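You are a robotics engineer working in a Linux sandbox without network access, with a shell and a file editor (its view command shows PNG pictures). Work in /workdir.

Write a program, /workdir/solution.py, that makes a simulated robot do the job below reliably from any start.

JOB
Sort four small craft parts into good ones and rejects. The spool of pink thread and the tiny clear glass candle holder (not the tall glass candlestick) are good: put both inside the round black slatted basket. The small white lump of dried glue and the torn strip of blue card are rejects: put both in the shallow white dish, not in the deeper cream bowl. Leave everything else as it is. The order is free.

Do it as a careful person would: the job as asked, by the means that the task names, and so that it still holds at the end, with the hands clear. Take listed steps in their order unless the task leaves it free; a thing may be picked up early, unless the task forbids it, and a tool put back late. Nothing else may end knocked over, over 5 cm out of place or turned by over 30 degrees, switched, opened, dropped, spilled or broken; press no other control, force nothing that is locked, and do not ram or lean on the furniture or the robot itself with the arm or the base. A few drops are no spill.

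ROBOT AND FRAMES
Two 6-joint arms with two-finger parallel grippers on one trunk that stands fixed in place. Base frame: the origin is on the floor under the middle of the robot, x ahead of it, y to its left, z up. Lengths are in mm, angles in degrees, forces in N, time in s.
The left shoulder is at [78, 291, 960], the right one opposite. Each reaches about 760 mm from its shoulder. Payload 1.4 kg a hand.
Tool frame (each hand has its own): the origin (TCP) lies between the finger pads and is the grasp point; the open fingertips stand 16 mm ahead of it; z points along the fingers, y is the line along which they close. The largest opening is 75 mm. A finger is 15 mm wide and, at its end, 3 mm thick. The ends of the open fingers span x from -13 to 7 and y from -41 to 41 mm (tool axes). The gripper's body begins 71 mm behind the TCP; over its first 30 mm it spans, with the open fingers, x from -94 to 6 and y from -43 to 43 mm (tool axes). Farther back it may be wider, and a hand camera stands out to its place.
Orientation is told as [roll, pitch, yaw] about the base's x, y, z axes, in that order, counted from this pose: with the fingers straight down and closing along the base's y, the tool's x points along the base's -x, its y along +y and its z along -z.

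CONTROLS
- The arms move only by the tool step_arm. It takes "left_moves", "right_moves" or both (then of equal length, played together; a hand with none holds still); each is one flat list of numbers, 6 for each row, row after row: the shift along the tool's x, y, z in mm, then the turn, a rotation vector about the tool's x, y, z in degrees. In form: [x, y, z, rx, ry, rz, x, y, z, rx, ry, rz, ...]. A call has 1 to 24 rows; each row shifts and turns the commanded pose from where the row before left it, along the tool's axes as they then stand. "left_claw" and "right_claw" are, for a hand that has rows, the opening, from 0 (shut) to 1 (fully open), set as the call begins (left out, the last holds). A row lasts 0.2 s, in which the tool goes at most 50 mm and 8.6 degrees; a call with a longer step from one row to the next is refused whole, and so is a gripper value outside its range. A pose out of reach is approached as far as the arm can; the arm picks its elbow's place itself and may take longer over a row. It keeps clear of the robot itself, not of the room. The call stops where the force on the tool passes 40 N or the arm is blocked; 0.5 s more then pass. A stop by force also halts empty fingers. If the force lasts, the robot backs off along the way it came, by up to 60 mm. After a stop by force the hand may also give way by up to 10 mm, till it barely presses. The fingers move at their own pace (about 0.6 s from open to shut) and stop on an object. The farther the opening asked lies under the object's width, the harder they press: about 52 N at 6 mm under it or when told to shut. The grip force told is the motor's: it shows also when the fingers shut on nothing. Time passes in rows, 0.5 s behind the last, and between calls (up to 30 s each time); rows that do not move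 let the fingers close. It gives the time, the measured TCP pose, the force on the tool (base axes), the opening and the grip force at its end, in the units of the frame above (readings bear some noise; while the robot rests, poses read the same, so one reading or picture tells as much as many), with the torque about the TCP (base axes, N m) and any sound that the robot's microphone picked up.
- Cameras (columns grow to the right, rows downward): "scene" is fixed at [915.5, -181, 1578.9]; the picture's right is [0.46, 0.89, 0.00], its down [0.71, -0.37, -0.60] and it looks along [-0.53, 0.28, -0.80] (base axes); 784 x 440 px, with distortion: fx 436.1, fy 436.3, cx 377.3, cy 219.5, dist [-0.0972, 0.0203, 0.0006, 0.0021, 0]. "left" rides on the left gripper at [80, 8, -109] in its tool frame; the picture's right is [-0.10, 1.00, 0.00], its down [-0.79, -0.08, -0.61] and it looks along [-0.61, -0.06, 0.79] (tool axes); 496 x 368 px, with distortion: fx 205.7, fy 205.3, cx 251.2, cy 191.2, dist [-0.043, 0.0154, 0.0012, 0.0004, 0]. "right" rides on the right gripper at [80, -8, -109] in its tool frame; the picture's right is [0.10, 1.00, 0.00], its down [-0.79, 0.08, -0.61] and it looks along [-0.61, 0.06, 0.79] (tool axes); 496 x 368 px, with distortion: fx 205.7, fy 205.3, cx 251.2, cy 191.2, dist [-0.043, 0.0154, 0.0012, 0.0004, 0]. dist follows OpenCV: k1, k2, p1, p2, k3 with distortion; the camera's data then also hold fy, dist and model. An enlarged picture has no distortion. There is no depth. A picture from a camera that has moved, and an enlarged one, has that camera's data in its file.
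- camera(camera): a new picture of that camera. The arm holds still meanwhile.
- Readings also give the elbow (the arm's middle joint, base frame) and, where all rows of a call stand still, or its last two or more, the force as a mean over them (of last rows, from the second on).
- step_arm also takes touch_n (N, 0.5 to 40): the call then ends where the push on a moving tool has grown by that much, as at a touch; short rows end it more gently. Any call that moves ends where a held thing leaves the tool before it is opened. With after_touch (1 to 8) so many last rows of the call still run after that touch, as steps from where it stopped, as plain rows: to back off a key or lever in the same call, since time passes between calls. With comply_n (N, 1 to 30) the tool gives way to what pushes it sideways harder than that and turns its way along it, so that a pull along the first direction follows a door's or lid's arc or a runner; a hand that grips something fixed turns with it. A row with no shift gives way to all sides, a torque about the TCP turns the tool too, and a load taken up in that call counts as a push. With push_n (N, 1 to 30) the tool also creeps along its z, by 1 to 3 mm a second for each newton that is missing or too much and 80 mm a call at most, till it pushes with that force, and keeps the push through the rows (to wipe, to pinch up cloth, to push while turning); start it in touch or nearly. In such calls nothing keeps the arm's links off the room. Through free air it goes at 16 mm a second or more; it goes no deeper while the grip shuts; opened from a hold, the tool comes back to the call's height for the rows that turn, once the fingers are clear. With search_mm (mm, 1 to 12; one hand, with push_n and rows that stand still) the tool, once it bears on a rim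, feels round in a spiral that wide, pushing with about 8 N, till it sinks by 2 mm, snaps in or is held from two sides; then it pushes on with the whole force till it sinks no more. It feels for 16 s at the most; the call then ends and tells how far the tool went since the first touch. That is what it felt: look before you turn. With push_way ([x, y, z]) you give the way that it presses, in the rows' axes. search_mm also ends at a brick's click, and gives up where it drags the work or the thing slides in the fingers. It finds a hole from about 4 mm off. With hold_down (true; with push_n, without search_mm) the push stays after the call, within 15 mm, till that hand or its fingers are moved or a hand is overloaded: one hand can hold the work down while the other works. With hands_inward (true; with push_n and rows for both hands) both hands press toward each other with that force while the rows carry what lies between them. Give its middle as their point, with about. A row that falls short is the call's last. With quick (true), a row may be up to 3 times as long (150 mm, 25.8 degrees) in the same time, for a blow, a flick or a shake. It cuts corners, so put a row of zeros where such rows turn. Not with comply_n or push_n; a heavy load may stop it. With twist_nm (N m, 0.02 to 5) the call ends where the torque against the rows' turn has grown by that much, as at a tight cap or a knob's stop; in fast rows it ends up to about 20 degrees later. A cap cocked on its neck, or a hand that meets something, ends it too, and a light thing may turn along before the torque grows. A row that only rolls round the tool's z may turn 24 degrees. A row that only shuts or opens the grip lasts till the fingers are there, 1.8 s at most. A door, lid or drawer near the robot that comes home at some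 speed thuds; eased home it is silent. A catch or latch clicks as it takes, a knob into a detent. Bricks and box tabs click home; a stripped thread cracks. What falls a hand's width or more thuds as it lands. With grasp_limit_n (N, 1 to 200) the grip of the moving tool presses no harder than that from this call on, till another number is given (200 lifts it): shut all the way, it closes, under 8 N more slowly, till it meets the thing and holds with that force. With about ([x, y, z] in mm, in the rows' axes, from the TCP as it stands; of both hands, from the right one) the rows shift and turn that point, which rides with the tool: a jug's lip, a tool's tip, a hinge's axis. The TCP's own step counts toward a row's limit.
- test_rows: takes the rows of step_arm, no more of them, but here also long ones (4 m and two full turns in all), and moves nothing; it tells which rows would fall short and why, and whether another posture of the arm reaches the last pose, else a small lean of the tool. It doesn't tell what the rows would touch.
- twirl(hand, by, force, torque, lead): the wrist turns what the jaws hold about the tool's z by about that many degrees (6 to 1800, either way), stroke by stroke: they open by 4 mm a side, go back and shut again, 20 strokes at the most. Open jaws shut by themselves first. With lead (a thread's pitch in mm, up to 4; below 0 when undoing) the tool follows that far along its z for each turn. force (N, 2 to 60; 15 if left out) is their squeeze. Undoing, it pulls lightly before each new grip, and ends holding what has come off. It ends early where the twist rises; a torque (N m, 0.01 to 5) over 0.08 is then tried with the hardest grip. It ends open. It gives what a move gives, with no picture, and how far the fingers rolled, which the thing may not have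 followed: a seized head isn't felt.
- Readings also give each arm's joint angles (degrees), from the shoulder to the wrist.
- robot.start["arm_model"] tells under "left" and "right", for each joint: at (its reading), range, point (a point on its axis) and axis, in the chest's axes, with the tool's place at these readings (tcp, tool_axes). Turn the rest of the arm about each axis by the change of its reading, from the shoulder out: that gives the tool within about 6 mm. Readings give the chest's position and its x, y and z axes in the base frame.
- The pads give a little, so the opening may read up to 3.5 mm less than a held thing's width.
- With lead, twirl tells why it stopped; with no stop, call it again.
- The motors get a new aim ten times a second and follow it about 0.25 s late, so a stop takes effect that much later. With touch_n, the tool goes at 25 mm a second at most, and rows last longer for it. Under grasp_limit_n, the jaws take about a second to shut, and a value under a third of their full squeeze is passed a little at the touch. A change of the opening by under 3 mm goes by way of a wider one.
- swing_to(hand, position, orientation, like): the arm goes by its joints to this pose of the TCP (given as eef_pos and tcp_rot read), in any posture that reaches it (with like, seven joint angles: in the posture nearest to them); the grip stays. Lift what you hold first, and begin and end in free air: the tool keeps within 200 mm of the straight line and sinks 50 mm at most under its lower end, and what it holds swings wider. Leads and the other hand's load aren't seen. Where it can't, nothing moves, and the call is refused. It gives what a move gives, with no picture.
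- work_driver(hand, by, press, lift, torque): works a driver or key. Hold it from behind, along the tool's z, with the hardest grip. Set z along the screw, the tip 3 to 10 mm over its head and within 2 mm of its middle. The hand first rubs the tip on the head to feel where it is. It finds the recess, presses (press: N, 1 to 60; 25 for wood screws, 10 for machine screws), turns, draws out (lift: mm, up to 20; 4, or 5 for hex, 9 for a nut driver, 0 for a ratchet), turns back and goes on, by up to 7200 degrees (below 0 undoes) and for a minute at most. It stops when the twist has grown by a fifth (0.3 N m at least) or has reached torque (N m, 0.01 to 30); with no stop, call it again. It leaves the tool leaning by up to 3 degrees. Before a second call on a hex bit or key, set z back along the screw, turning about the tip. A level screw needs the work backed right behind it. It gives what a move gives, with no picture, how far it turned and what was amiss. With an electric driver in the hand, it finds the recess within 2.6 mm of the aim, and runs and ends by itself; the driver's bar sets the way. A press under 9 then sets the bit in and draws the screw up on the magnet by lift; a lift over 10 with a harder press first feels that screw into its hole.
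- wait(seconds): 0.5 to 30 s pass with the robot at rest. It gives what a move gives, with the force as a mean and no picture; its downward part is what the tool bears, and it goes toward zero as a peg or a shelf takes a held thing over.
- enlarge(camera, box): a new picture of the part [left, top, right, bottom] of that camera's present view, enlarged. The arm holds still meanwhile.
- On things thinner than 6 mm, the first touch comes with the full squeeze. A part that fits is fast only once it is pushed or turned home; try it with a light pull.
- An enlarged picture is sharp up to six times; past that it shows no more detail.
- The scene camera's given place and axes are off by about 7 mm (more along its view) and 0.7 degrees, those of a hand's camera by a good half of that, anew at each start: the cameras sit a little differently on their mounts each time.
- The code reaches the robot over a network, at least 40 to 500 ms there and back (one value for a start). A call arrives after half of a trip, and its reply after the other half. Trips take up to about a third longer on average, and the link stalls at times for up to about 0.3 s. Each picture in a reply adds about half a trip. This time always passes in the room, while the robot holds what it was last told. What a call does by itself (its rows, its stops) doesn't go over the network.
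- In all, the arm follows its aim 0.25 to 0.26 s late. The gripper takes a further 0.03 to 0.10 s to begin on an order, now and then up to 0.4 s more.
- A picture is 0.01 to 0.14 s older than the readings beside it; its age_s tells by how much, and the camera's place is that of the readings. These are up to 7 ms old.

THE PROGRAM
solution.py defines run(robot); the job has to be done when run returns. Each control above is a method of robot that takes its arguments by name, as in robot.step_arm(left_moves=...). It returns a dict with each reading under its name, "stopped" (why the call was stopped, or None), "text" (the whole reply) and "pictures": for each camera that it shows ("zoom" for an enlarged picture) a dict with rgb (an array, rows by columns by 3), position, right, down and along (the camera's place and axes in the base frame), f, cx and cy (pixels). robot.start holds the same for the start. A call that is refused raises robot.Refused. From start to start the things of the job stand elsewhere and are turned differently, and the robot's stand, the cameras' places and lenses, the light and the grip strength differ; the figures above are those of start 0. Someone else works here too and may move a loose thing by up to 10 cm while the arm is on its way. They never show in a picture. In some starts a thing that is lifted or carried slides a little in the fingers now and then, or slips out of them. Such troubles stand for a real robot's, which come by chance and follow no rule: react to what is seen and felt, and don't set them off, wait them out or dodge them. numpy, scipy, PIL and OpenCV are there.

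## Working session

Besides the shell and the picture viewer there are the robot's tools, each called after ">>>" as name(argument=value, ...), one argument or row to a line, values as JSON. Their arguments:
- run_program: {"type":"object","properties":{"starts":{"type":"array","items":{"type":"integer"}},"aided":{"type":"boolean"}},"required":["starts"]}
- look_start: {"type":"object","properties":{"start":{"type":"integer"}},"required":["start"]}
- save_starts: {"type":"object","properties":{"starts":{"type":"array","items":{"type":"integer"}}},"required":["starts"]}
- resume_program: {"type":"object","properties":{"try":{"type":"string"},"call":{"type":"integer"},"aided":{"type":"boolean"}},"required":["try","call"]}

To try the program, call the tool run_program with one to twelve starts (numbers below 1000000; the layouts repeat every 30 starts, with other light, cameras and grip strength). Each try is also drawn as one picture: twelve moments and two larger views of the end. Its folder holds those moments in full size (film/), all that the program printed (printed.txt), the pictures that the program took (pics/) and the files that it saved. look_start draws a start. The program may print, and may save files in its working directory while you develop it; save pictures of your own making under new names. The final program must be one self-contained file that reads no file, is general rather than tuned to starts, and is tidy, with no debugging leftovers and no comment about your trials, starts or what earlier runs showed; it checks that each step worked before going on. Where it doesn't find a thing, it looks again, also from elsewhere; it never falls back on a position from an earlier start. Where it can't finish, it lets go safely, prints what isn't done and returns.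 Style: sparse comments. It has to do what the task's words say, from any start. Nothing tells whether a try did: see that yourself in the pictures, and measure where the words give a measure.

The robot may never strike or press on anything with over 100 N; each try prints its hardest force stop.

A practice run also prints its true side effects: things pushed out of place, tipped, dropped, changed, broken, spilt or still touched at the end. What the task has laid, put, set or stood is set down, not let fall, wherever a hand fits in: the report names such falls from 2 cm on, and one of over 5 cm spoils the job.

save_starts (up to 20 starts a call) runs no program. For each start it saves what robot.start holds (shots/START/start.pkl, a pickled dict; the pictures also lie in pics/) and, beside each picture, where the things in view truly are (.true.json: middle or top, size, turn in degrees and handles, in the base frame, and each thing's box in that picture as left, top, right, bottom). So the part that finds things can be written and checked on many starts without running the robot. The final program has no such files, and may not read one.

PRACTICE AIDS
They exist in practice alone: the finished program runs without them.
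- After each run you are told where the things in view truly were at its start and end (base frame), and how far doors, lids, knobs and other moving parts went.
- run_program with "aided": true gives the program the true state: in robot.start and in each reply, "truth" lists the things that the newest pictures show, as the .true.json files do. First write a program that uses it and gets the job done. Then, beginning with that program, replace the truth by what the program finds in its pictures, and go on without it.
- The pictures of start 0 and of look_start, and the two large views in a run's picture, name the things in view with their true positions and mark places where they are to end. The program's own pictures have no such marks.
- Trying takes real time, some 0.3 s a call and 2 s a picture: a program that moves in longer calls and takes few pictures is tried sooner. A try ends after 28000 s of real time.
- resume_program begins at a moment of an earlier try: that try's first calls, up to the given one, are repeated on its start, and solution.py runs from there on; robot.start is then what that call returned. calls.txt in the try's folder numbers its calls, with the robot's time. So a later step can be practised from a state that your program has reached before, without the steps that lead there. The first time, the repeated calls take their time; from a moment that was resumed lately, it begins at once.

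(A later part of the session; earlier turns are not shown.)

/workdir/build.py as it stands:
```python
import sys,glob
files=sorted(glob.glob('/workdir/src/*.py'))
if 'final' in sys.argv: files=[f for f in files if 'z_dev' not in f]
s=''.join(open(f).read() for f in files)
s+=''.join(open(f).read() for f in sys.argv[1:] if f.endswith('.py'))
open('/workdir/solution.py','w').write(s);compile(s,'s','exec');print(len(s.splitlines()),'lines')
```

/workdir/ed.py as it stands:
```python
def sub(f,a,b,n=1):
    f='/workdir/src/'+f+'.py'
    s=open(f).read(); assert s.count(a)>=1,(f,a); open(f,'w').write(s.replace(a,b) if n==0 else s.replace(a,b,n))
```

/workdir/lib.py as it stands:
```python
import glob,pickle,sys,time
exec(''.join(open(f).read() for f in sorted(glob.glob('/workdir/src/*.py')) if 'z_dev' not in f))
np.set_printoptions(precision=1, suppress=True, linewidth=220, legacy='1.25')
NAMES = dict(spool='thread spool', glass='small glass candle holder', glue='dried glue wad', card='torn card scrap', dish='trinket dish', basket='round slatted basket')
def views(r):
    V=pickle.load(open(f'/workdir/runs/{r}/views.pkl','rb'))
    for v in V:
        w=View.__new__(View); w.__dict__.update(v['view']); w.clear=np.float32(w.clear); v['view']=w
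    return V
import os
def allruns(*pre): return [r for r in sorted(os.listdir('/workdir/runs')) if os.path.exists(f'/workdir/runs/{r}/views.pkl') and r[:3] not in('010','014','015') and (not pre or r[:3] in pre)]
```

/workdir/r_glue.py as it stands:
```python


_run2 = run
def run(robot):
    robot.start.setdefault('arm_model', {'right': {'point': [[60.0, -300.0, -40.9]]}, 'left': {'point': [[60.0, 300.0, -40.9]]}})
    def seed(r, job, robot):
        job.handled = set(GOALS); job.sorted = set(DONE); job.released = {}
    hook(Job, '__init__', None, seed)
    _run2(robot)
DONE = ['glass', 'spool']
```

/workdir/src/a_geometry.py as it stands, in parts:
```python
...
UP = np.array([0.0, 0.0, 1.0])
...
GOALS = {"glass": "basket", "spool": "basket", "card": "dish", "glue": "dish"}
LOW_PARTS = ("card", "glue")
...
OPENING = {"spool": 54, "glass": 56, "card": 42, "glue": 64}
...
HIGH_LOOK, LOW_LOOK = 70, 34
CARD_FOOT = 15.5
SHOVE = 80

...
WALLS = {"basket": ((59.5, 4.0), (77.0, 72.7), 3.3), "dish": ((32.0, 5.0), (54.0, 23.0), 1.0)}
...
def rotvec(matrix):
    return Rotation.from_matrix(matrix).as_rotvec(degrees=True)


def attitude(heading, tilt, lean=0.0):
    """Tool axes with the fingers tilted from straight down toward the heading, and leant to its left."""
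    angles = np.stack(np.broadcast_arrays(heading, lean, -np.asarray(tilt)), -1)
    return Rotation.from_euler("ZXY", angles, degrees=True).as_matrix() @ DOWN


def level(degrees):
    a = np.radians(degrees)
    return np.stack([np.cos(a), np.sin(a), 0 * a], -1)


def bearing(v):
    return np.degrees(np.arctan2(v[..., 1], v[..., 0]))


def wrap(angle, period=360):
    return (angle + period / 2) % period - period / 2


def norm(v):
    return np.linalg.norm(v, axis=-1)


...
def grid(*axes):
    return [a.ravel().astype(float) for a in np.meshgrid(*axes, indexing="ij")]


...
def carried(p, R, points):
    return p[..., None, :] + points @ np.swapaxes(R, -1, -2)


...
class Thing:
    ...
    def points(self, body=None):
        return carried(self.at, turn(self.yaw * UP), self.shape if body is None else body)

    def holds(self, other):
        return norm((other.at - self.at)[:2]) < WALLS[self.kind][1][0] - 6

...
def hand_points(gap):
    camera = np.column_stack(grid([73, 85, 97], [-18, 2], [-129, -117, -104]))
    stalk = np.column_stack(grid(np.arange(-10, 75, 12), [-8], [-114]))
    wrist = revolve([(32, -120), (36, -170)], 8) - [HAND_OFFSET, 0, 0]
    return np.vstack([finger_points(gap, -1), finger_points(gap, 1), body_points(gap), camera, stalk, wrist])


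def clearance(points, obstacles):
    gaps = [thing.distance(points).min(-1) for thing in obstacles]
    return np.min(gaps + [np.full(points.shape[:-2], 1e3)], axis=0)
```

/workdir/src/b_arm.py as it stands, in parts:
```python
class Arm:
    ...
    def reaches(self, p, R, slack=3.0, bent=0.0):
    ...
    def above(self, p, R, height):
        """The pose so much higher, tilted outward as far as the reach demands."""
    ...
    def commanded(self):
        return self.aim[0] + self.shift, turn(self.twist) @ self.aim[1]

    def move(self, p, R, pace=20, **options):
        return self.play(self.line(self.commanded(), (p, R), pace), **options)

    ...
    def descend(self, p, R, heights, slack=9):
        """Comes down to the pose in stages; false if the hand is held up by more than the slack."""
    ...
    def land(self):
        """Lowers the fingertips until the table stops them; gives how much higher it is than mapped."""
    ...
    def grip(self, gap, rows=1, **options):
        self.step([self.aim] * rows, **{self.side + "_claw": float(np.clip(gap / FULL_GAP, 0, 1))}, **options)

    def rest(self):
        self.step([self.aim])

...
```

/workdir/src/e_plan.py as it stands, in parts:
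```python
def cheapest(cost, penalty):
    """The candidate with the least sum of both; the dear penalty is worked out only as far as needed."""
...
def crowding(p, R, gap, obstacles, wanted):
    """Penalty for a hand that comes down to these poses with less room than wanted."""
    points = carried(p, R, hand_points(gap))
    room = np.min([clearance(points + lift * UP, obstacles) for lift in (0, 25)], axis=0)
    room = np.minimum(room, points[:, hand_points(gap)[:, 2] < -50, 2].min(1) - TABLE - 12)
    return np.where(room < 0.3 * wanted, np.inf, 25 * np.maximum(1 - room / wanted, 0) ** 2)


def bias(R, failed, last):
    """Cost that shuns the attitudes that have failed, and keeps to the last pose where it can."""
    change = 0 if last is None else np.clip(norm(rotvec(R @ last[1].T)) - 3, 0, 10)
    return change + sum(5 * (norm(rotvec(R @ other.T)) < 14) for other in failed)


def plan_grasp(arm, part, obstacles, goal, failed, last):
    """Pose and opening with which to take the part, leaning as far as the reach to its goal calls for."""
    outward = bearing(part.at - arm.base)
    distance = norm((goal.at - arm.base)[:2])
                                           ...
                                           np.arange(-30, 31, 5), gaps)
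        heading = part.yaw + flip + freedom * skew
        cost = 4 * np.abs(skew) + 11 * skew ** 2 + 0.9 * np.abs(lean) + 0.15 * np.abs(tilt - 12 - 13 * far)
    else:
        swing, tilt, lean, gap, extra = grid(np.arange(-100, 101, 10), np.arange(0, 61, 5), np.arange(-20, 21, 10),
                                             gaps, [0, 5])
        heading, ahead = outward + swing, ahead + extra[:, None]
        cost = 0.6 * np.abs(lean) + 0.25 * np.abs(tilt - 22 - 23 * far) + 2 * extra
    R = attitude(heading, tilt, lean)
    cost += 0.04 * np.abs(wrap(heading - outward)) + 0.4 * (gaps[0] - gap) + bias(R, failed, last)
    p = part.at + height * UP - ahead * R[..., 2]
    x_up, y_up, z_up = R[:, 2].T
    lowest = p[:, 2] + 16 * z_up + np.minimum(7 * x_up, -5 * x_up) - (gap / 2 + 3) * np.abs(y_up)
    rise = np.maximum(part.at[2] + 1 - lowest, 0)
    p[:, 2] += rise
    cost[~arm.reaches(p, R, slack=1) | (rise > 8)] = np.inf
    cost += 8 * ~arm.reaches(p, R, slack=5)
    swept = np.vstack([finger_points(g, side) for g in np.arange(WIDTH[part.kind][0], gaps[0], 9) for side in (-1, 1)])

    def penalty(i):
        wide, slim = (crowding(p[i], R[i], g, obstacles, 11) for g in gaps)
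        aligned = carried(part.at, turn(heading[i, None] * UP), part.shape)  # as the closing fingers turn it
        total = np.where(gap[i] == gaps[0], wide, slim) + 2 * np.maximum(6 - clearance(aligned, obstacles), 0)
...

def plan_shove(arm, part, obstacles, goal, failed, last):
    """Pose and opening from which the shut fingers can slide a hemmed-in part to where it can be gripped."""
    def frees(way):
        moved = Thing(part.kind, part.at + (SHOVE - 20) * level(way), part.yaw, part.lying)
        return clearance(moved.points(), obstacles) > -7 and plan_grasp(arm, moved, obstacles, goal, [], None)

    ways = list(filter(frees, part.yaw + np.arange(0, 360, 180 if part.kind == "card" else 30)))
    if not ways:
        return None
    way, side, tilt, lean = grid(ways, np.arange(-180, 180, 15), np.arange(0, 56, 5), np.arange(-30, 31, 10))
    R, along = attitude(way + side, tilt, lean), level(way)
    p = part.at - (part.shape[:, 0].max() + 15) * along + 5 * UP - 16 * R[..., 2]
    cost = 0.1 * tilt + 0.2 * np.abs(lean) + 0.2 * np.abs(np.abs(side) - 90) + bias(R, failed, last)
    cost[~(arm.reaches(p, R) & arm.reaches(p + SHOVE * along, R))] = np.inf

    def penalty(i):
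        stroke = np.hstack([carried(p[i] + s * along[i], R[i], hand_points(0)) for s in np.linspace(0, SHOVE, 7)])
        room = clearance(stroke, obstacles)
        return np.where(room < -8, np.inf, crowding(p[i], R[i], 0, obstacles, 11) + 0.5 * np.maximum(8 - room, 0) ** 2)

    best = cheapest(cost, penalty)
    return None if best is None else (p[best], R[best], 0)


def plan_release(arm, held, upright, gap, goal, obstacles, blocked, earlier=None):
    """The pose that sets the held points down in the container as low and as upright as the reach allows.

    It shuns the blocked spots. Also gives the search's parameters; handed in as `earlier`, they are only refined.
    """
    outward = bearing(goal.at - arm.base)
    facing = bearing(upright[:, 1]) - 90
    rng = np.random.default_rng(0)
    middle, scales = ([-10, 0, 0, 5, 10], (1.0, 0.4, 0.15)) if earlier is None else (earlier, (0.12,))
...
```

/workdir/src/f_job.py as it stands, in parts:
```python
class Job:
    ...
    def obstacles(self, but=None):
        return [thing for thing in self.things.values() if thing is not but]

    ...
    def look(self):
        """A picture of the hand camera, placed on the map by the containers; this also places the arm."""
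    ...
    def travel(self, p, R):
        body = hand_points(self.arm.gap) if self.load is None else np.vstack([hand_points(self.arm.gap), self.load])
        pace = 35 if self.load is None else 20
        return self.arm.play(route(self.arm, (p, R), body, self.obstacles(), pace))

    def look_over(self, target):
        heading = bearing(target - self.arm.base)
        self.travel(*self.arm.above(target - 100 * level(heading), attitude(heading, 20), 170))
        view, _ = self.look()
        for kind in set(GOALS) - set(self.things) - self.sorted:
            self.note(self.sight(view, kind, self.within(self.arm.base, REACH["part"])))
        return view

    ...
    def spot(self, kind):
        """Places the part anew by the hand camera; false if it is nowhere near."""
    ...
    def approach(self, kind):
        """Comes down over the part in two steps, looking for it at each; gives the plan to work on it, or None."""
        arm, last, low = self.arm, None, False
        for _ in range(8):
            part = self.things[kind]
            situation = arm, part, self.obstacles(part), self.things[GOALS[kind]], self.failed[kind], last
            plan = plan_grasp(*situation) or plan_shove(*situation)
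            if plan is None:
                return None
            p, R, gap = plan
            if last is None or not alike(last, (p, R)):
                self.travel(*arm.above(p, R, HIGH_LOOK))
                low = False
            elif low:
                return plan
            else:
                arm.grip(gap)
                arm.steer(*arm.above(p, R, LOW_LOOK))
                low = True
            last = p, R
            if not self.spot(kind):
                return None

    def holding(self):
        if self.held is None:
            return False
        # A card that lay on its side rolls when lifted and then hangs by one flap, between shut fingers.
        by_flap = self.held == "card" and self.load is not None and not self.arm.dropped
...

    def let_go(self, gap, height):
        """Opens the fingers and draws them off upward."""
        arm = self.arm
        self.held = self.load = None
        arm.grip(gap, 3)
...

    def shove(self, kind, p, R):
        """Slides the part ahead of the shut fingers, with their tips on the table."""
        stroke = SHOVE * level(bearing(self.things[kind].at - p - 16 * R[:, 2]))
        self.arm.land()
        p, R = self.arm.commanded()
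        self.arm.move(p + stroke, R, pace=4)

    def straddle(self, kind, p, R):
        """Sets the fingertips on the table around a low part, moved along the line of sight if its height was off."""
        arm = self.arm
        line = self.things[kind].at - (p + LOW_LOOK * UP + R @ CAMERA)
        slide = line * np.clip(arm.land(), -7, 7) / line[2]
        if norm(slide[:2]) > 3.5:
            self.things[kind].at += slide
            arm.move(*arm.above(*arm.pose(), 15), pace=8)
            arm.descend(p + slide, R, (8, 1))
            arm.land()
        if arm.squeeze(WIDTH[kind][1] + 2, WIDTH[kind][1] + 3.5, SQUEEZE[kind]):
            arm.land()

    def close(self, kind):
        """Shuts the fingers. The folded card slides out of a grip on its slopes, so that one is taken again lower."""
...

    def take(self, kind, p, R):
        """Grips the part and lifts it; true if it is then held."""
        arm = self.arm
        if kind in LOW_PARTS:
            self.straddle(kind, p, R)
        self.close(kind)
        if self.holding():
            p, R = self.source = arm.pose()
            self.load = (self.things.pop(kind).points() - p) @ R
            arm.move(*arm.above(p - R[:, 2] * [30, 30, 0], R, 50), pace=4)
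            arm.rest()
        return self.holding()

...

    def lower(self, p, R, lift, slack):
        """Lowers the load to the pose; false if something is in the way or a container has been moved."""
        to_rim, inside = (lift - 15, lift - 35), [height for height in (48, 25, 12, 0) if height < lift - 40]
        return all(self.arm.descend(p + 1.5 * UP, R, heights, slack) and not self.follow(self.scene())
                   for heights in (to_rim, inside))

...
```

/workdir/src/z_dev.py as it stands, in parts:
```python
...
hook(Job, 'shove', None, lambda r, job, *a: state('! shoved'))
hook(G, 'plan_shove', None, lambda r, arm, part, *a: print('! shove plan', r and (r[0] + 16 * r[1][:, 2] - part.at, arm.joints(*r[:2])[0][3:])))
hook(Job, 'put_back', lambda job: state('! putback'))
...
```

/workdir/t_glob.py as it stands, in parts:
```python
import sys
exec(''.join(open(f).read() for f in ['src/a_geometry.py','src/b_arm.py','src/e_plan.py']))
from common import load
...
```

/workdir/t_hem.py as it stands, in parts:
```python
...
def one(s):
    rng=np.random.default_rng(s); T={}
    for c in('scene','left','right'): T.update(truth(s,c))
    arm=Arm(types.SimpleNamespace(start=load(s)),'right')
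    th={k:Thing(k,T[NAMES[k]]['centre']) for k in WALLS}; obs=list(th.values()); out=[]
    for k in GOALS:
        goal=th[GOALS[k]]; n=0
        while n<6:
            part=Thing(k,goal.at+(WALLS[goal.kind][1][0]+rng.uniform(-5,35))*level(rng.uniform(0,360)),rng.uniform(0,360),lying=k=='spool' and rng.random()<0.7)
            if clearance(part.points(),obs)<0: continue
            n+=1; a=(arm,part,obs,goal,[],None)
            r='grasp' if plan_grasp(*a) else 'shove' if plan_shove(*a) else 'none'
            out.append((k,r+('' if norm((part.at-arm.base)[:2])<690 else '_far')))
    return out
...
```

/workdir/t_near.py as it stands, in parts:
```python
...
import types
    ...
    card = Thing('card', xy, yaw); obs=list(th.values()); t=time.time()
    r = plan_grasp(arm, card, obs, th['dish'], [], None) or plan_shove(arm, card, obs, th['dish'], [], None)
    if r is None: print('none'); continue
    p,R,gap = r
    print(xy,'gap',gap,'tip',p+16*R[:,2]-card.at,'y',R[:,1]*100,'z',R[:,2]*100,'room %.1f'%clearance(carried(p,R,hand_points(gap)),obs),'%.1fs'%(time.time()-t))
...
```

```bash
cd /workdir && grep -v -E '^\s+(sight|steer|look)' runs/044_start477/dev.txt | cut -c1-200
```

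```text
SURVEY ['glass', 'spool', 'card', 'glue']
OVER [600.8 -39.6 750. ]
PICK card 218.5 card 0.92 at [584. -10.] yaw 2 err [-0.8  0.2] eyaw 0
! no grasp plan card 0.92 at [584. -10.] yaw 2 err [-0.8  0.2] eyaw 0
  plan tilt 33 yaw -33 roll -54 gap 32 r 653 skew -30
  plan tilt 36 yaw -28 roll -32 gap 42 r 546 skew -6
! shove plan (array([-49.5,  -1.7,   5. ]), array([ 43.3,   8.5, -20.6]))
  spot card 0.91 at [582.  -7.] yaw 2 err [-2.5  2.3] eyaw 0 (close 0.91)
! no grasp plan card 0.91 at [582.  -7.] yaw 2 err [-2.5  2.3] eyaw 0
! no grasp plan card 1.00 at [642.  -5.] yaw 2 err [57.5  4.4] eyaw 0
  plan tilt 32 yaw -25 roll -34 gap 42 r 545 skew -6
! shove plan (array([49.5,  1.7,  5. ]), array([ 45.9,   0.5, -13.5]))
  spot card 0.43 at [591.  -7.] yaw 0 err [6.4 2.8] eyaw -2 (close 0.91)
! no grasp plan card 0.43 at [591.  -7.] yaw 0 err [6.4 2.8] eyaw -2
  plan tilt 31 yaw -33 roll -41 gap 32 r 555 skew -11
! shove plan (array([49.5, -0. ,  5. ]), array([43. , 14.9, 15.5]))
  spot card 0.57 at [584.  -8.] yaw 2 err [-1.1  1.6] eyaw 0 (close 0.91)
! no grasp plan card 0.57 at [584.  -8.] yaw 2 err [-1.1  1.6] eyaw 0
! no grasp plan card 1.00 at [644.  -6.] yaw 2 err [58.8  3.7] eyaw 0
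  plan tilt 32 yaw -25 roll -34 gap 42 r 546 skew -6
! shove plan (array([49.5,  1.7,  5. ]), array([42.6, 16.3, 17. ]))
  down    #20 tips 82.0 cmd [ -2.   -4.  -12.1] F [5.4 3.4 2.2] gap 74.8 0.0 obj(tool) [91.8 36.1 40.6] z 754.0 tilt 117
  shut    #21 tips 76.0 cmd [-1.  -3.6 -6.1] F [-3.3 -1.5  0.4] gap 0.0 14.8 obj(tool) [86.5 35.3 38.1] z 754.0 tilt 117
  spot card 0.67 at [583. -11.] yaw 8 err [-1.8 -1.6] eyaw 6 (close 0.67)
! no grasp plan card 0.67 at [583. -11.] yaw 8 err [-1.8 -1.6] eyaw 6
! no grasp plan card 1.00 at [643.  -3.] yaw 8 err [57.7  6.7] eyaw 6
  plan tilt 18 yaw -7 roll -22 gap 42 r 541 skew 0
! shove plan (array([49. ,  6.9,  5. ]), array([45.6,  5.5, -8.6]))
  spot card 0.71 at [587.  -7.] yaw 2 err [2.1 2.2] eyaw 0 (close 0.67)
! no grasp plan card 0.71 at [587.  -7.] yaw 2 err [2.1 2.2] eyaw 0
  plan tilt 36 yaw -29 roll -48 gap 32 r 656 skew -24
  plan tilt 36 yaw -28 roll -33 gap 42 r 550 skew -6
! shove plan (array([-49.5,  -1.7,   5. ]), array([ 41. ,  -1.2, -16.7]))
  spot card 0.92 at [583.  -7.] yaw 2 err [-2.   2.5] eyaw 0 (close 0.92)
! no grasp plan card 0.92 at [583.  -7.] yaw 2 err [-2.   2.5] eyaw 0
! no grasp plan card 1.00 at [643.  -5.] yaw 2 err [58.   4.6] eyaw 0
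  plan tilt 36 yaw -28 roll -33 gap 42 r 546 skew -6
! shove plan (array([49.5,  1.7,  5. ]), array([ 45.9,   0.5, -13.6]))
  spot card 0.45 at [599.  -7.] yaw 2 err [13.7  2.8] eyaw 0 (close 0.92)
! no grasp plan card 0.45 at [599.  -7.] yaw 2 err [13.7  2.8] eyaw 0
  plan tilt 43 yaw -15 roll -29 gap 32 r 560 skew 0
! shove plan (array([49.5,  1.7,  5. ]), array([44.4, -8. , -8. ]))
  down    #33 tips 76.2 cmd [ 2.1 -2.3 -6.8] F [-7.  -2.7 -0.6] gap 0.0 14.5 obj(tool) [ 87.1 -10.2  37.5] z 754.0 tilt 117
  shut    #34 tips 76.2 cmd [ 2.  -2.3 -6.8] F [-7.9 -3.2 -0.3] gap 0.0 14.4 obj(tool) [ 87.2 -10.1  37.4] z 754.0 tilt 117
  spot card 0.72 at [585.  -8.] yaw 4 err [-0.4  1.1] eyaw 2 (close 0.92)
  down    #37 tips 35.8 cmd [-0.6 -1.4 -7. ] F [-9.3 -4.9 -0.3] gap 0.0 14.5 obj(tool) [70.1 19.5 -1.9] z 754.0 tilt 117
  shut    #38 tips 36.0 cmd [-0.7 -1.4 -7.2] F [-6.2 -2.  -0.1] gap 0.0 14.7 obj(tool) [70.3 19.5 -1.8] z 754.0 tilt 117
  ! failed #40 tips 87.6 cmd [2.3 1.2 8. ] F [ 1.1  0.1 -1.3] gap 74.8 0.0 obj(tool) [104.7  19.6  38.2] z 754.0 tilt 117
! not inside card none
SURVEY ['card']
PICK card 267.3 card 0.92 at [584. -10.] yaw 2 err [-0.7  0.6] eyaw 0
! no grasp plan card 0.92 at [584. -10.] yaw 2 err [-0.7  0.6] eyaw 0
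! no grasp plan card 1.00 at [644.  -7.] yaw 2 err [59.3  2.7] eyaw 0
  plan tilt 36 yaw -28 roll -32 gap 42 r 546 skew -6
! shove plan (array([49.5,  1.7,  5. ]), array([ 45.9,   0.7, -13.3]))
! lost none (close 0.92)
  ! failed #59 tips 117.0 cmd [ 3.2  1.1 13.4] F [ 0.  -0.4 -1.8] gap 74.8 0.1 obj(tool) [118.6 -11.5  74.6] z 754.0 tilt 117
! not inside card none
SURVEY ['card']
OVER [518.7  21.4 750. ]
PICK card 306.6 card 0.78 at [583.  -9.] yaw 2 err [-1.8  1.5] eyaw 0
! no grasp plan card 0.78 at [583.  -9.] yaw 2 err [-1.8  1.5] eyaw 0
! no grasp plan card 1.00 at [643.  -7.] yaw 2 err [58.1  3.6] eyaw 0
  plan tilt 36 yaw -28 roll -33 gap 42 r 545 skew -6
! shove plan (array([49.5,  1.7,  5. ]), array([44.9,  4.1,  4.1]))
  spot card 0.62 at [590.  -9.] yaw 2 err [5.2 0.9] eyaw 0 (close 0.92)
! no grasp plan card 0.62 at [590.  -9.] yaw 2 err [5.2 0.9] eyaw 0
  plan tilt 33 yaw -32 roll -39 gap 32 r 551 skew -11
! shove plan (array([49.5,  1.7,  5. ]), array([44.8,  4.4,  4.4]))
  down    #77 tips 77.1 cmd [ 0.3 -2.1 -9.6] F [5.3 3.7 1.5] gap 74.8 0.0 obj(tool) [84.7 19.6 42.7] z 754.0 tilt 117
  shut    #78 tips 73.0 cmd [ 2.4 -2.  -5.2] F [-5.8 -2.7 -0.5] gap 0.0 11.6 obj(tool) [79.8 18.5 41.8] z 754.0 tilt 117
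  spot card 0.86 at [585. -11.] yaw 2 err [-0.2 -0.7] eyaw 0 (close 0.86)
! no grasp plan card 0.86 at [585. -11.] yaw 2 err [-0.2 -0.7] eyaw 0
  plan tilt 36 yaw -29 roll -47 gap 32 r 653 skew -24
  plan tilt 36 yaw -28 roll -32 gap 42 r 546 skew -6
! shove plan (array([-49.5,  -1.7,   5. ]), array([36.3, 34.5, 64.9]))
  spot card 0.81 at [583. -12.] yaw 2 err [-1.6 -1.4] eyaw 0 (close 0.81)
! no grasp plan card 0.81 at [583. -12.] yaw 2 err [-1.6 -1.4] eyaw 0
! no grasp plan card 1.00 at [643. -10.] yaw 2 err [58.4  0.7] eyaw 0
  plan tilt 30 yaw -18 roll -28 gap 42 r 544 skew 0
! shove plan (array([49.5,  1.7,  5. ]), array([37.7, 14.6, 18.1]))
  spot card 0.87 at [585.  -9.] yaw 4 err [0.5 0.7] eyaw 2 (close 0.87)
! no grasp plan card 0.87 at [585.  -9.] yaw 4 err [0.5 0.7] eyaw 2
! no grasp plan card 1.00 at [645.  -5.] yaw 4 err [60.4  4.9] eyaw 2
  plan tilt 37 yaw -27 roll -30 gap 42 r 546 skew -5
! shove plan (array([49.4,  3.5,  5. ]), array([42. , 17.9, 18.8]))
  down    #87 tips 77.0 cmd [ 1.7 -2.6 -5.3] F [-10.9  -4.    0. ] gap 0.0 11.2 obj(tool) [74.6 30.1 54.1] z 754.0 tilt 117
  shut    #88 tips 77.1 cmd [ 1.6 -2.6 -5.4] F [-10.5  -4.3   0.2] gap 0.0 10.9 obj(tool) [74.7 30.2 54.2] z 754.0 tilt 117
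  spot card 0.68 at [584. -12.] yaw 8 err [-1.1 -1.9] eyaw 6 (close 0.68)
! no grasp plan card 0.68 at [584. -12.] yaw 8 err [-1.1 -1.9] eyaw 6
! no grasp plan card 1.00 at [643.  -4.] yaw 8 err [58.3  6.5] eyaw 6
  plan tilt 22 yaw -10 roll -22 gap 42 r 541 skew 0
! shove plan (array([49. ,  6.9,  5. ]), array([40.8, 20.8, 22.3]))
  landed  #96 tips -1.1 cmd [  1.6  -3.2 -14.1] F [0.5 0.2 3.3] gap 0.0 10.9 obj(tool) [22.8 35.7 -7.3] z 754.0 tilt 117
  MOVED torn card scrap [588.0, 0.0, 754.0] [558.0, -2.0, 754.0] call 97
  ! shoved #97 tips -0.5 cmd [-15.9  -4.7 -14.4] F [ 6.   2.5 -0.2] gap 0.0 11.7 obj(tool) [ 5.5 15.3 10.1] z 754.0 tilt 117
  down    #97 tips -0.5 cmd [-15.9  -4.7 -14.4] F [ 6.   2.5 -0.2] gap 0.0 11.7 obj(tool) [ 5.5 15.3 10.1] z 754.0 tilt 117
  shut    #98 tips -0.6 cmd [-15.8  -4.7 -14.3] F [ 6.   1.3 -0.8] gap 0.0 11.3 obj(tool) [ 5.4 15.2 10.1] z 754.0 tilt 117
  ! failed #100 tips 47.8 cmd [ 5.5  0.8 10.3] F [ 0.7  0.  -2.4] gap 74.8 0.1 obj(tool) [39.2 12.8 47. ] z 754.0 tilt 117
! not inside card none
PICK glue 359.2 glue 1.22 at [403.  -6.] yaw 42 err [-1.4 -1. ] eyaw 1
  plan tilt 19 yaw 0 roll 1 gap 64 r 451 skew 0
  spot glue 1.14 at [404.  -4.] yaw 42 err [-1.  1.] eyaw 1 (close 1.14)
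  plan tilt 19 yaw 0 roll 1 gap 64 r 453 skew 0
  spot glue 1.14 at [403.  -3.] yaw 42 err [-1.9  1.9] eyaw 1 (close 1.14)
  plan tilt 19 yaw 0 roll 1 gap 64 r 453 skew 0
  landed  #117 tips -2.5 cmd [ 0.3 -2.6 -9.5] F [-1.  -1.1  3.6] gap 64.1 0.1 obj(tool) [ 0.7 -2.9  9.3] z 756.0 tilt 19
  down    #118 tips -2.5 cmd [-0.3 -2.8 -9.5] F [-2.8 -2.   3.7] gap 48.4 0.6 obj(tool) [ 1.2 -2.7  9.1] z 756.0 tilt 19
  shut    #119 tips -2.5 cmd [-0.1 -3.2 -9.5] F [-2.3 -2.7  3.7] gap 36.8 11.7 obj(tool) [ 1.3 -3.1  9.1] z 756.0 tilt 19
  picked  #121 tips 38.1 cmd [5.5 2.3 9.5] F [ 0.8 -0.1 -2.1] gap 36.5 10.9 obj(tool) [ 2.  -2.4 10.4] z 795.0 tilt 20
  fall 4 [ 13.4   2.6 -79.   29.4   0. ]
  fall 4 [ 13.4   2.6 -79.   29.4   0. ]
  NUDGE trinket dish [2. 2. 0.] yaw 0.0 tilt 0 call 129
  NUDGE trinket dish [3. 1. 0.] yaw 0.0 tilt 0 call 130
  lowered #131 tips 7.9 cmd [ -3.2  -6.9 -20.6] F [6.  4.6 4.4] gap 36.5 11.0 obj(tool) [-0.4 -1.6 11.6] z 774.0 tilt 28
  settled #131 tips 7.9 cmd [ -3.2  -6.9 -20.6] F [6.  4.6 4.4] gap 36.5 11.0 obj(tool) [-0.4 -1.6 11.6] z 774.0 tilt 28
  MOVED dried glue wad [609.0, 72.0, 774.0] [611.0, 74.0, 764.0] call 132
  NUDGE trinket dish [-1.  0.  0.] yaw 0.0 tilt 0 call 133
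  inside glue glue 1.00 at [607.  62.] yaw 0 err [ 0.  -1.5] eyaw 46
  inside glass glass 1.00 at [701. -77.] yaw 0 err [1.1 4.2]
  inside spool spool 0.88 at [741. -82.] yaw 0 err [1.4 0.1]
  inside glue glue 1.00 at [607.  62.] yaw 0 err [ 0.1 -1.6] eyaw 46
SURVEY ['card']
PICK card 422.4 card 0.93 at [555. -12.] yaw 6 err [0.3 0.3] eyaw 1
  plan tilt 44 yaw 4 roll 4 gap 32 r 572 skew 30
  spot card 0.92 at [553. -12.] yaw 6 err [-1.2  0.5] eyaw 1 (close 0.92)
  plan tilt 44 yaw 4 roll 4 gap 42 r 571 skew 30
  spot card 0.84 at [552. -12.] yaw 8 err [-2.7 -0.1] eyaw 3 (close 0.84)
  plan tilt 44 yaw 6 roll 6 gap 42 r 569 skew 30
  landed  #162 tips -0.2 cmd [  0.7  -2.9 -12.8] F [-1.  -0.5  4.9] gap 42.6 0.2 obj(tool) [ 1.9 -1.6 15.3] z 754.0 tilt 117
  down    #163 tips 0.2 cmd [ -1.2  -4.7 -13. ] F [-1.1 -0.9  3.1] gap 22.9 0.3 obj(tool) [ 3.3 -0.3 14.4] z 754.0 tilt 117
  NUDGE trinket dish [0. 2. 0.] yaw 1.0 tilt 0 call 164
  shut    #164 tips 2.9 cmd [ -3.4  -6.  -15.7] F [-1.5 -0.9  4. ] gap 15.7 2.9 obj(tool) [ 5.4 -1.1 14.8] z 755.0 tilt 121
  MOVED dried glue wad [610.0, 75.0, 764.0] [608.0, 89.0, 764.0] call 165
  MOVED trinket dish [594.0, 65.0, 762.0] [592.0, 95.0, 762.0] call 165
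  picked  #166 tips 46.5 cmd [ 4.3 -0.5  6.4] F [ 4.4  1.9 -1.6] gap 0.6 17.0 obj(tool) [ 4.5  3.2 19.3] z 796.0 tilt 153
  fall 8 [-11.2  -2.2 -47.8   0.4   0. ]
! follow #168 hand ['basket 1.46 at [723. -77.] yaw 0 err [ 0.5 -0.7]', 'dish 0.50 at [588.  87.] yaw 0 err [-0.5  0.7]']
  fall 8 [-11.1  -4.4 -39.6   0.    0. ]
  fall 8 [-11.4  -4.  -40.7   0.5   0. ]
  lowered #181 tips 27.5 cmd [ -4.7  -5.7 -21.3] F [-8.9 -8.4  3.2] gap 0.6 17.1 obj(tool) [11.9 -4.7 11.2] z 777.0 tilt 153
  settled #181 tips 27.5 cmd [ -4.7  -5.7 -21.3] F [-8.9 -8.4  3.2] gap 0.6 17.1 obj(tool) [11.9 -4.7 11.2] z 777.0 tilt 153
  MOVED torn card scrap [587.0, 84.0, 777.0] [589.0, 82.0, 773.0] call 182
  inside card card 0.93 at [586.  84.] yaw 174 err [-1.3 12.7] eyaw 5
  inside glass glass 1.00 at [701. -76.] yaw 0 err [1.4 5. ]
  inside spool spool 0.88 at [741. -82.] yaw 0 err [1.8 0. ]
! not inside glue none
  inside card card 0.93 at [586.  84.] yaw 174 err [-1.3 12.7] eyaw 5
SURVEY ['glue']
end cpu 49
```

```bash
cd /workdir && python3 - <<'EOF'
from ed import sub
sub('e_plan', '''def bias(R, failed, last):
    """Cost that shuns the attitudes that have failed, and keeps to the last pose where it can."""
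    change = 0 if last is None else np.clip(norm(rotvec(R @ last[1].T)) - 3, 0, 10)
    return change + sum(5 * (norm(rotvec(R @ other.T)) < 14) for other in failed)


def plan_grasp(arm, part, obstacles, goal, failed, last):
    """Pose and opening with which to take the part, leaning as far as the reach to its goal calls for."""
''', '''def plan_grasp(arm, part, obstacles, goal, failed=(), last=None):
    """Pose and opening with which to take the part, leaning as far as the reach to its goal calls for.

    It shuns the attitudes that have failed, and keeps to the last pose where it can.
    """
''')
sub('e_plan', '''    R = attitude(heading, tilt, lean)
    cost += 0.04 * np.abs(wrap(heading - outward)) + 0.4 * (gaps[0] - gap) + bias(R, failed, last)
''', '''    cost += 0.04 * np.abs(wrap(heading - outward)) + 0.4 * (gaps[0] - gap)
    R = attitude(heading, tilt, lean)
    if last is not None:
        cost += np.clip(norm(rotvec(R @ last[1].T)) - 3, 0, 10)
    cost += sum(5 * (norm(rotvec(R @ other.T)) < 14) for other in failed)
''')
s = open('src/e_plan.py').read()
a, b = s.index('def plan_shove'), s.index('def plan_release')
s = s[:a] + '''def plan_shove(arm, part, obstacles, goal):
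    """Pose and stroke with which the shut fingers slide a hemmed-in part to where it can be gripped."""
    def frees(way):
        ends = (Thing(part.kind, part.at + (SHOVE - lag) * level(way), part.yaw, part.lying) for lag in (20, 35))
        return all(clearance(end.points(), obstacles) > -7 and plan_grasp(arm, end, obstacles, goal) for end in ends)

    ways = list(filter(frees, part.yaw + np.arange(0, 360, 180 if part.kind == "card" else 30)))
    if not ways:
        return None
    way, side, tilt, lean = grid(ways, np.arange(-180, 180, 15), np.arange(0, 56, 5), np.arange(-30, 31, 10))
    R, along = attitude(way + side, tilt, lean), level(way)
    p = part.at - (part.shape[:, 0].max() + 15) * along + 5 * UP - 16 * R[..., 2]
    cost = 0.1 * tilt + 0.2 * np.abs(lean) + 0.2 * np.abs(np.abs(side) - 90)
    cost[~(arm.reaches(p, R) & arm.reaches(p + SHOVE * along, R))] = np.inf

    def penalty(i):
        stroke = np.hstack([carried(p[i] + s * along[i], R[i], hand_points(0)) for s in np.linspace(0, SHOVE, 7)])
        room = clearance(stroke, obstacles)
        return np.where(room < -8, np.inf, crowding(p[i], R[i], 0, obstacles, 11) + 0.5 * np.maximum(8 - room, 0) ** 2)

    best = cheapest(cost, penalty)
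    return None if best is None else (p[best], R[best], SHOVE * along[best])


''' + s[b:]
open('src/e_plan.py', 'w').write(s)
sub('a_geometry', 'SHOVE = 80', 'SHOVE = 95')
sub('f_job', '''gives the plan to work on it, or None."""''', '''gives the pose to grip it in, or None."""''')
sub('f_job', '''            situation = arm, part, self.obstacles(part), self.things[GOALS[kind]], self.failed[kind], last
            plan = plan_grasp(*situation) or plan_shove(*situation)
''', '''            plan = plan_grasp(arm, part, self.obstacles(part), self.things[GOALS[kind]], self.failed[kind], last)
''')
sub('f_job', '''            elif low:
                return plan
''', '''            elif low:
                return p, R
''')
s = open('src/f_job.py').read()
a, b = s.index('    def shove('), s.index('    def straddle(')
s = s[:a] + s[b:]
a, b = s.index('    def take('), s.index('    def lower(')
s = s[:a] + '''    def lift(self, part):
        """Takes up the gripped part, first drawing it out from under the rim of a container."""
        arm = self.arm
        p, R = arm.pose()
        self.load = (part.points() - p) @ R
        for container in (self.things[kind] for kind in WALLS):
            under = WALLS[container.kind][1][0] + 3 - norm((part.points() - container.at)[:, :2]).min()
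            if under > 0 and not container.holds(part):
                p, R = arm.commanded()
                arm.move(p + (under + 20) * level(bearing(part.at - container.at)), R, pace=3)
        p, R = self.source = arm.pose()
        arm.move(*arm.above(p - R[:, 2] * [30, 30, 0], R, 50), pace=4)
        arm.rest()

    def shove(self, kind):
        """Slides a part that the fingers can't get around into the open."""
        arm = self.arm
        self.look_over(self.things[kind].at)
        part = self.things[kind] if self.spot(kind) else None
        if plan := part and plan_shove(arm, part, self.obstacles(part), self.things[GOALS[kind]]):
            p, R, stroke = plan
            self.travel(*arm.above(p, R, HIGH_LOOK))
            self.look()
            arm.grip(0, 4)
            if arm.descend(p, R, (LOW_LOOK, 18, 1)):
                self.handled.add(kind)
                arm.land()
                p, R = arm.commanded()
                arm.move(p + stroke, R, pace=4)
            self.let_go(0, 60)

    def pick(self, kind):
        arm = self.arm
        pose = self.approach(kind)
        if pose is None:
            if kind in self.things:
                self.shove(kind)
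            return False
        if arm.descend(*pose, (18, 1)):
            self.handled.add(kind)
            self.released.pop(kind, None)
            if kind in LOW_PARTS:
                self.straddle(kind, *pose)
            self.close(kind)
            if self.holding():
                self.lift(self.things.pop(kind))
            if self.holding():
                return True
        self.failed[kind].append(arm.pose()[1])
        self.let_go(OPENING[kind], 60)
        return False

''' + s[b:]
open('src/f_job.py', 'w').write(s)
EOF
grep -n "def pick" -A 22 solution_036.bak; grep -n "def withdraw" -A 5 src/f_job.py
```

```text
1089:    def pick(self, kind):
1090-        arm = self.arm
1091-        pose = self.approach(kind)
1092-        if pose and arm.descend(*pose, (18, 1)):
1093-            self.handled.add(kind)
1094-            self.released.pop(kind, None)
1095-            if kind in LOW_PARTS:
1096-                self.straddle(kind, *pose)
1097-            self.close(kind)
1098-            if self.holding():
1099-                p, R = self.source = arm.pose()
1100-                self.load = (self.things.pop(kind).points() - p) @ R
1101-                arm.move(*arm.above(p - R[:, 2] * [30, 30, 0], R, 50), pace=4)
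1102-                arm.rest()
1103-                if self.holding():
1104-                    return True
1105-        self.failed[kind].append(arm.pose()[1])
1106-        self.let_go(OPENING[kind], 60)
1107-        return False
1108-
1109-    def lower(self, p, R, lift, slack):
1110-        """Lowers the load to the pose; false if something is in the way or a container has been moved."""
1111-        to_rim, inside = (lift - 15, lift - 35), [height for height in (48, 25, 12, 0) if height < lift - 40]
319:    def withdraw(self):
320-        if norm((self.arm.pose()[0] - self.arm.base)[:2]) > 250:
321-            self.travel(*self.arm.tucked())
322-        self.arm.park()
323-
324-    def inspect(self, kinds):
```

```bash
cd /workdir && python3 - <<'EOF'
from ed import sub
sub('f_job', '''        if pose is None:
            if kind in self.things:
                self.shove(kind)
            return False
        if arm.descend(*pose, (18, 1)):
''', '''        if pose and arm.descend(*pose, (18, 1)):
''')
sub('f_job', '''        self.let_go(OPENING[kind], 60)
        return False
''', '''        self.let_go(OPENING[kind], 60)
        if pose is None and kind in self.things:
            self.shove(kind)
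        return False
''')
sub('e_plan', 'for lag in (20, 35))', 'for lag in (25, 40))')
sub('z_dev', "r and (r[0] + 16 * r[1][:, 2] - part.at,", "r and (r[2], r[0] + 16 * r[1][:, 2] - part.at,")
EOF
sed -i "s/plan_shove(arm, card, obs, th\['dish'\], \[\], None)/plan_shove(arm, card, obs, th['dish'])/; s/    p,R,gap = r/    p,R,gap = r; gap = gap if np.ndim(gap)==0 else 0/" t_near.py; sed -i 's/plan_shove(\*a)/plan_shove(*a[:4])/' t_hem.py; python3 t_near.py; python3 build.py r_glue.py
```

```text
(585, -7) gap 0 tip [49.5  1.7  5. ] y [-28.8  94.2  17.4] z [ 64.   32.4 -69.6] room 5.8 0.5s
     stroke room {'basket': 5.9, 'dish': -0.4, 'glue': 31.3}
(587, -16) gap 0 tip [49.4 -3.5  5. ] y [85.  16.5 50. ] z [ 50.6   0.9 -86.3] room 7.5 0.3s
     stroke room {'basket': 7.5, 'dish': 4.2, 'glue': 69.0}
none
(588, -22) gap 0 tip [49.5  1.7  5. ] y [82.8 25.3 50. ] z [ 53.8 -10.6 -83.7] room 7.7 0.3s
     stroke room {'basket': 7.7, 'dish': 7.4, 'glue': 66.9}
(588, -26) gap 0 tip [49.5  1.7  5. ] y [82.8 25.3 50. ] z [ 54.9 -19.  -81.4] room 11.4 0.3s
     stroke room {'basket': 11.4, 'dish': 9.1, 'glue': 64.5}
(588, -30) gap 32.0 tip [2.5 0.1 4.5] y [-3.5 99.9  0. ] z [ 50.    1.7 -86.6] room 5.2 0.1s
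(588, -35) gap 32.0 tip [2.5 0.1 4.5] y [-3.5 99.9  0. ] z [ 50.    1.7 -86.6] room 9.7 0.1s
1460 lines
```

>>> resume_program(
  try="041_start477",
  call=108,
  aided=true,
)

```text
start 477: the program ran to its end; ended at 463 s after 162 calls; force stops 0; side effects: none; picture: runs/045_start477/film.png
truly, at the start (base frame, mm): thread spool middle [649.0, -148.0, 771.0], turned 67.0 degrees; round slatted basket middle [730.0, -69.0, 788.0], turned -45.0 degrees; small glass candle holder middle [440.0, -96.0, 764.0], turned 57.0 degrees; dried glue wad middle [408.0, 5.0, 756.0], turned -69.0 degrees; trinket dish middle [590.0, 60.0, 762.0], turned 32.0 degrees; torn card scrap middle [506.0, -123.0, 759.0], turned -42.0 degrees; ring light middle [585.0, 251.0, 955.0], turned -45.0 degrees; eraser middle [624.0, -231.0, 756.0], turned -45.0 degrees; ring light key middle [563.0, 239.0, 772.0], slid to -0.0 (shut 0.0, open 2.0)
truly, at the end (base frame, mm): thread spool middle [743.0, -72.0, 775.0], turned 52.0 degrees; round slatted basket middle [726.0, -67.0, 788.0], turned -47.0 degrees; small glass candle holder middle [703.0, -71.0, 768.0], turned 61.0 degrees; dried glue wad middle [601.0, 70.0, 764.0], turned -27.0 degrees; trinket dish middle [598.0, 85.0, 762.0], turned 16.0 degrees; torn card scrap middle [588.0, 97.0, 768.0], turned 37.0 degrees; glue dish middle [211.0, 684.0, 763.0], turned -26.0 degrees; glued vase middle [325.0, 578.0, 802.0], turned -45.0 degrees; silver glitter jar lid middle [203.0, 799.0, 866.0], turned -45.0 degrees; flat glue brush middle [57.0, 774.0, 756.0], turned -53.0 degrees; shallow plastic tub middle [344.0, 598.0, 777.0], turned -28.0 degrees; silver glitter jar middle [203.0, 799.0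, 811.0], turned -45.0 degrees; glue bottle lid middle [130.0, 858.0, 861.0], turned 105.0 degrees; plastic offcut middle [129.0, 815.0, 751.0], turned -38.0 degrees; glue bottle middle [130.0, 858.0, 807.0], turned 105.0 degrees; tall glass candlestick middle [296.0, 825.0, 852.0], turned -35.0 degrees
truly, parts that move: ring light key slides from 0 (shut) to 2 (open) mm: -0 at the start, -0 to -0 on the way, -0 at the end
```

```bash
cd /workdir && grep -v -E '^\s+(sight|steer|look)' runs/045_start477/dev.txt | cut -c1-200 | head -70
```

```text
SURVEY ['glass', 'spool', 'card', 'glue']
OVER [600.8 -39.6 750. ]
PICK card 219.7 card 0.92 at [584. -10.] yaw 2 err [-0.9  0.2] eyaw 0
! no grasp plan card 0.92 at [584. -10.] yaw 2 err [-0.9  0.2] eyaw 0
OVER [584.1  -9.6 750. ]
  spot card 0.90 at [584.  -6.] yaw 2 err [-0.7  3.2] eyaw 0 (close 0.90)
  plan tilt 17 yaw -10 roll -30 gap 42 r 539 skew 0
  plan tilt 33 yaw -32 roll -39 gap 32 r 552 skew -11
! shove plan (array([-94.9,  -3.3,   0. ]), array([49.5,  1.7,  5. ]), array([ 45.9,   0.5, -13.5]))
  down    #20 tips 65.7 cmd [ 2.  -4.3 -9.3] F [6.3 4.  0.9] gap 74.8 0.1 obj(tool) [85.7 -6.9 34. ] z 754.0 tilt 117
  shut    #21 tips 68.9 cmd [ 1.5 -3.1 -5.8] F [-1.4 -0.9  0.7] gap 0.6 0.1 obj(tool) [83.5 -5.4 31.5] z 754.0 tilt 117
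  landed  #25 tips 0.1 cmd [ -0.5  -4.8 -13.3] F [-3.5 -1.9  2.5] gap 0.6 0.1 obj(tool) [ 36.5  10.2 -16.2] z 754.0 tilt 117
  NUDGE trinket dish [-1.  2.  0.] yaw -5.0 tilt 0 call 26
  MOVED torn card scrap [588.0, 0.0, 754.0] [541.0, 2.0, 754.0] call 26
  down    #26 tips 0.0 cmd [-16.1  -3.6 -12.9] F [ 5.   1.4 -0.1] gap 0.6 0.6 obj(tool) [12.9  5.9  5.8] z 754.0 tilt 117
  shut    #27 tips 0.0 cmd [-16.   -3.6 -12.9] F [4.7 0.2 0.2] gap 0.6 0.1 obj(tool) [12.8  5.8  5.8] z 754.0 tilt 117
  ! shoved #29 tips 44.1 cmd [4.  0.4 9.5] F [-0.3  0.4 -2.7] gap 75.1 0.0 obj(tool) [46.  -3.4 43.1] z 754.0 tilt 117
  ! failed #29 tips 44.1 cmd [4.  0.4 9.5] F [-0.3  0.4 -2.7] gap 75.1 0.0 obj(tool) [46.  -3.4 43.1] z 754.0 tilt 117
! not inside card none
SURVEY ['card']
PICK card 266.3 card 0.92 at [537.  -8.] yaw 10 err [-0.8  0.2] eyaw 1
  plan tilt 44 yaw -2 roll -2 gap 42 r 559 skew 17
  spot card 0.92 at [535.  -6.] yaw 10 err [-2.4  2.1] eyaw 1 (close 0.92)
  plan tilt 44 yaw -3 roll -3 gap 42 r 558 skew 17
  spot card 0.83 at [534.  -7.] yaw 12 err [-3.6  1.2] eyaw 3 (close 0.83)
  plan tilt 44 yaw -1 roll -1 gap 42 r 557 skew 18
  landed  #53 tips -0.8 cmd [ -0.2  -4.7 -13.5] F [-1.3 -0.2  6.5] gap 41.8 0.1 obj(tool) [ 0.3 -3.2 15.9] z 754.0 tilt 117
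  MOVED trinket dish [589.0, 62.0, 762.0] [590.0, 62.0, 767.0] call 57
  MOVED trinket dish [590.0, 62.0, 767.0] [586.0, 61.0, 772.0] call 58
  NUDGE trinket dish [1. 1. 0.] yaw 0.0 tilt 25 call 59
  landed  #59 tips 0.8 cmd [ -2.8  -6.7 -14.8] F [-4.2 -2.   3.7] gap 42.0 0.0 obj(tool) [ 8.2 -3.6 10.2] z 754.0 tilt 117
  MOVED trinket dish [587.0, 62.0, 772.0] [593.0, 66.0, 762.0] call 60
  down    #60 tips -0.3 cmd [ -3.1  -6.2 -13.7] F [-4.  -1.9  2.8] gap 22.9 0.1 obj(tool) [ 8.6 -2.   8.1] z 754.0 tilt 117
  MOVED trinket dish [593.0, 66.0, 762.0] [595.0, 80.0, 762.0] call 61
  MOVED torn card scrap [541.0, 4.0, 754.0] [541.0, 7.0, 758.0] call 61
  shut    #61 tips 5.1 cmd [ -7.3  -7.2 -19. ] F [-4.4 -2.5  3. ] gap 0.3 28.2 obj(tool) [9.3 2.3 9.3] z 758.0 tilt 153
  MOVED torn card scrap [541.0, 7.0, 758.0] [539.0, 10.0, 754.0] call 62
  ! failed #64 tips 47.6 cmd [ 3.6  1.1 11.9] F [ 0.8 -0.5 -2.4] gap 75.1 0.0 obj(tool) [38.5  4.6 46.3] z 754.0 tilt 117
! not inside card none
SURVEY ['card']
PICK card 317.6 card 0.94 at [535.  -0.] yaw 30 err [ 0.  -0.2] eyaw 0
  plan tilt 32 yaw -12 roll -19 gap 42 r 561 skew -18
  spot card 0.88 at [534.   2.] yaw 30 err [-1.8  2. ] eyaw 0 (close 0.88)
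  plan tilt 32 yaw -13 roll -19 gap 42 r 561 skew -18
  spot card 0.81 at [530.   0.] yaw 30 err [-4.9  0.1] eyaw 0 (close 0.81)
  plan tilt 32 yaw -13 roll -19 gap 42 r 558 skew -18
  landed  #87 tips 0.6 cmd [-1.3 -2.6 -8.3] F [-0.3 -0.1  1.8] gap 42.0 0.0 obj(tool) [-0.8 -1.9 17.3] z 754.0 tilt 117
  down    #88 tips -0.6 cmd [-1.5 -2.8 -7.1] F [-3.4 -3.3  1.5] gap 22.9 0.7 obj(tool) [-1.3 -2.  16.2] z 754.0 tilt 117
  shut    #89 tips -0.2 cmd [-2.6 -3.1 -7.5] F [1.2 0.8 1.6] gap 19.4 2.0 obj(tool) [-0.4 -0.1 16.1] z 754.0 tilt 117
  picked  #92 tips 46.4 cmd [ 2.2 -0.8  8.2] F [ 4.2  1.6 -2. ] gap 0.0 52.9 obj(tool) [-4.3  3.9 22.4] z 798.0 tilt 153
  fall 7 [-3.  11.7  0.  -0.6  0. ]
  fall 6 [-2.2 11.   0.8  0.   0. ]
  NUDGE trinket dish [0. 2. 0.] yaw -1.0 tilt 1 call 99
  MOVED trinket dish [595.0, 82.0, 762.0] [596.0, 83.0, 766.0] call 100
  NUDGE trinket dish [0. 0. 0.] yaw 0.0 tilt 9 call 101
  lowered #101 tips 18.0 cmd [ -7.   -8.6 -16.6] F [6.7 4.8 3.2] gap 0.0 53.0 obj(tool) [-0.1  3.9 15.3] z 773.0 tilt 154
  settled #101 tips 18.0 cmd [ -7.   -8.6 -16.6] F [6.7 4.8 3.2] gap 0.0 53.0 obj(tool) [-0.1  3.9 15.3] z 773.0 tilt 154
  MOVED trinket dish [596.0, 83.0, 766.0] [595.0, 83.0, 762.0] call 102
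  MOVED torn card scrap [592.0, 99.0, 773.0] [586.0, 100.0, 772.0] call 102
  inside card card 0.91 at [581.  97.] yaw 40 err [-3.1  9.3] eyaw 3
PICK glue 378.4 glue 1.22 at [403.  -6.] yaw 42 err [-1.2 -0.9] eyaw 1
  plan tilt 19 yaw 0 roll 1 gap 64 r 451 skew 0
  spot glue 1.12 at [403.  -7.] yaw 42 err [-1.2 -1.9] eyaw 1 (close 1.12)
  plan tilt 19 yaw 0 roll 1 gap 64 r 451 skew 0
  spot glue 1.15 at [402.  -7.] yaw 42 err [-2.3 -2.1] eyaw 1 (close 1.15)
  plan tilt 19 yaw 0 roll 1 gap 64 r 450 skew 0
  landed  #121 tips -2.0 cmd [ -0.1  -5.1 -11.7] F [-0.7  0.4  4. ] gap 64.7 0.1 obj(tool) [-3.4 -0.4 11.3] z 756.0 tilt 19
  down    #122 tips -2.1 cmd [ -1.8  -4.9 -11.6] F [-3.4 -2.3  4.3] gap 47.8 0.0 obj(tool) [-2.4  0.9 10.8] z 756.0 tilt 19
  shut    #123 tips -2.1 cmd [ -2.1  -5.1 -11.6] F [-3.3 -1.4  4.5] gap 36.8 13.4 obj(tool) [-2.   1.  10.7] z 756.0 tilt 19
  picked  #125 tips 41.1 cmd [ 1.7 -0.8  6.8] F [ 1.4  1.4 -1.2] gap 36.8 14.1 obj(tool) [-0.8 -0.7 11.5] z 798.0 tilt 20
```

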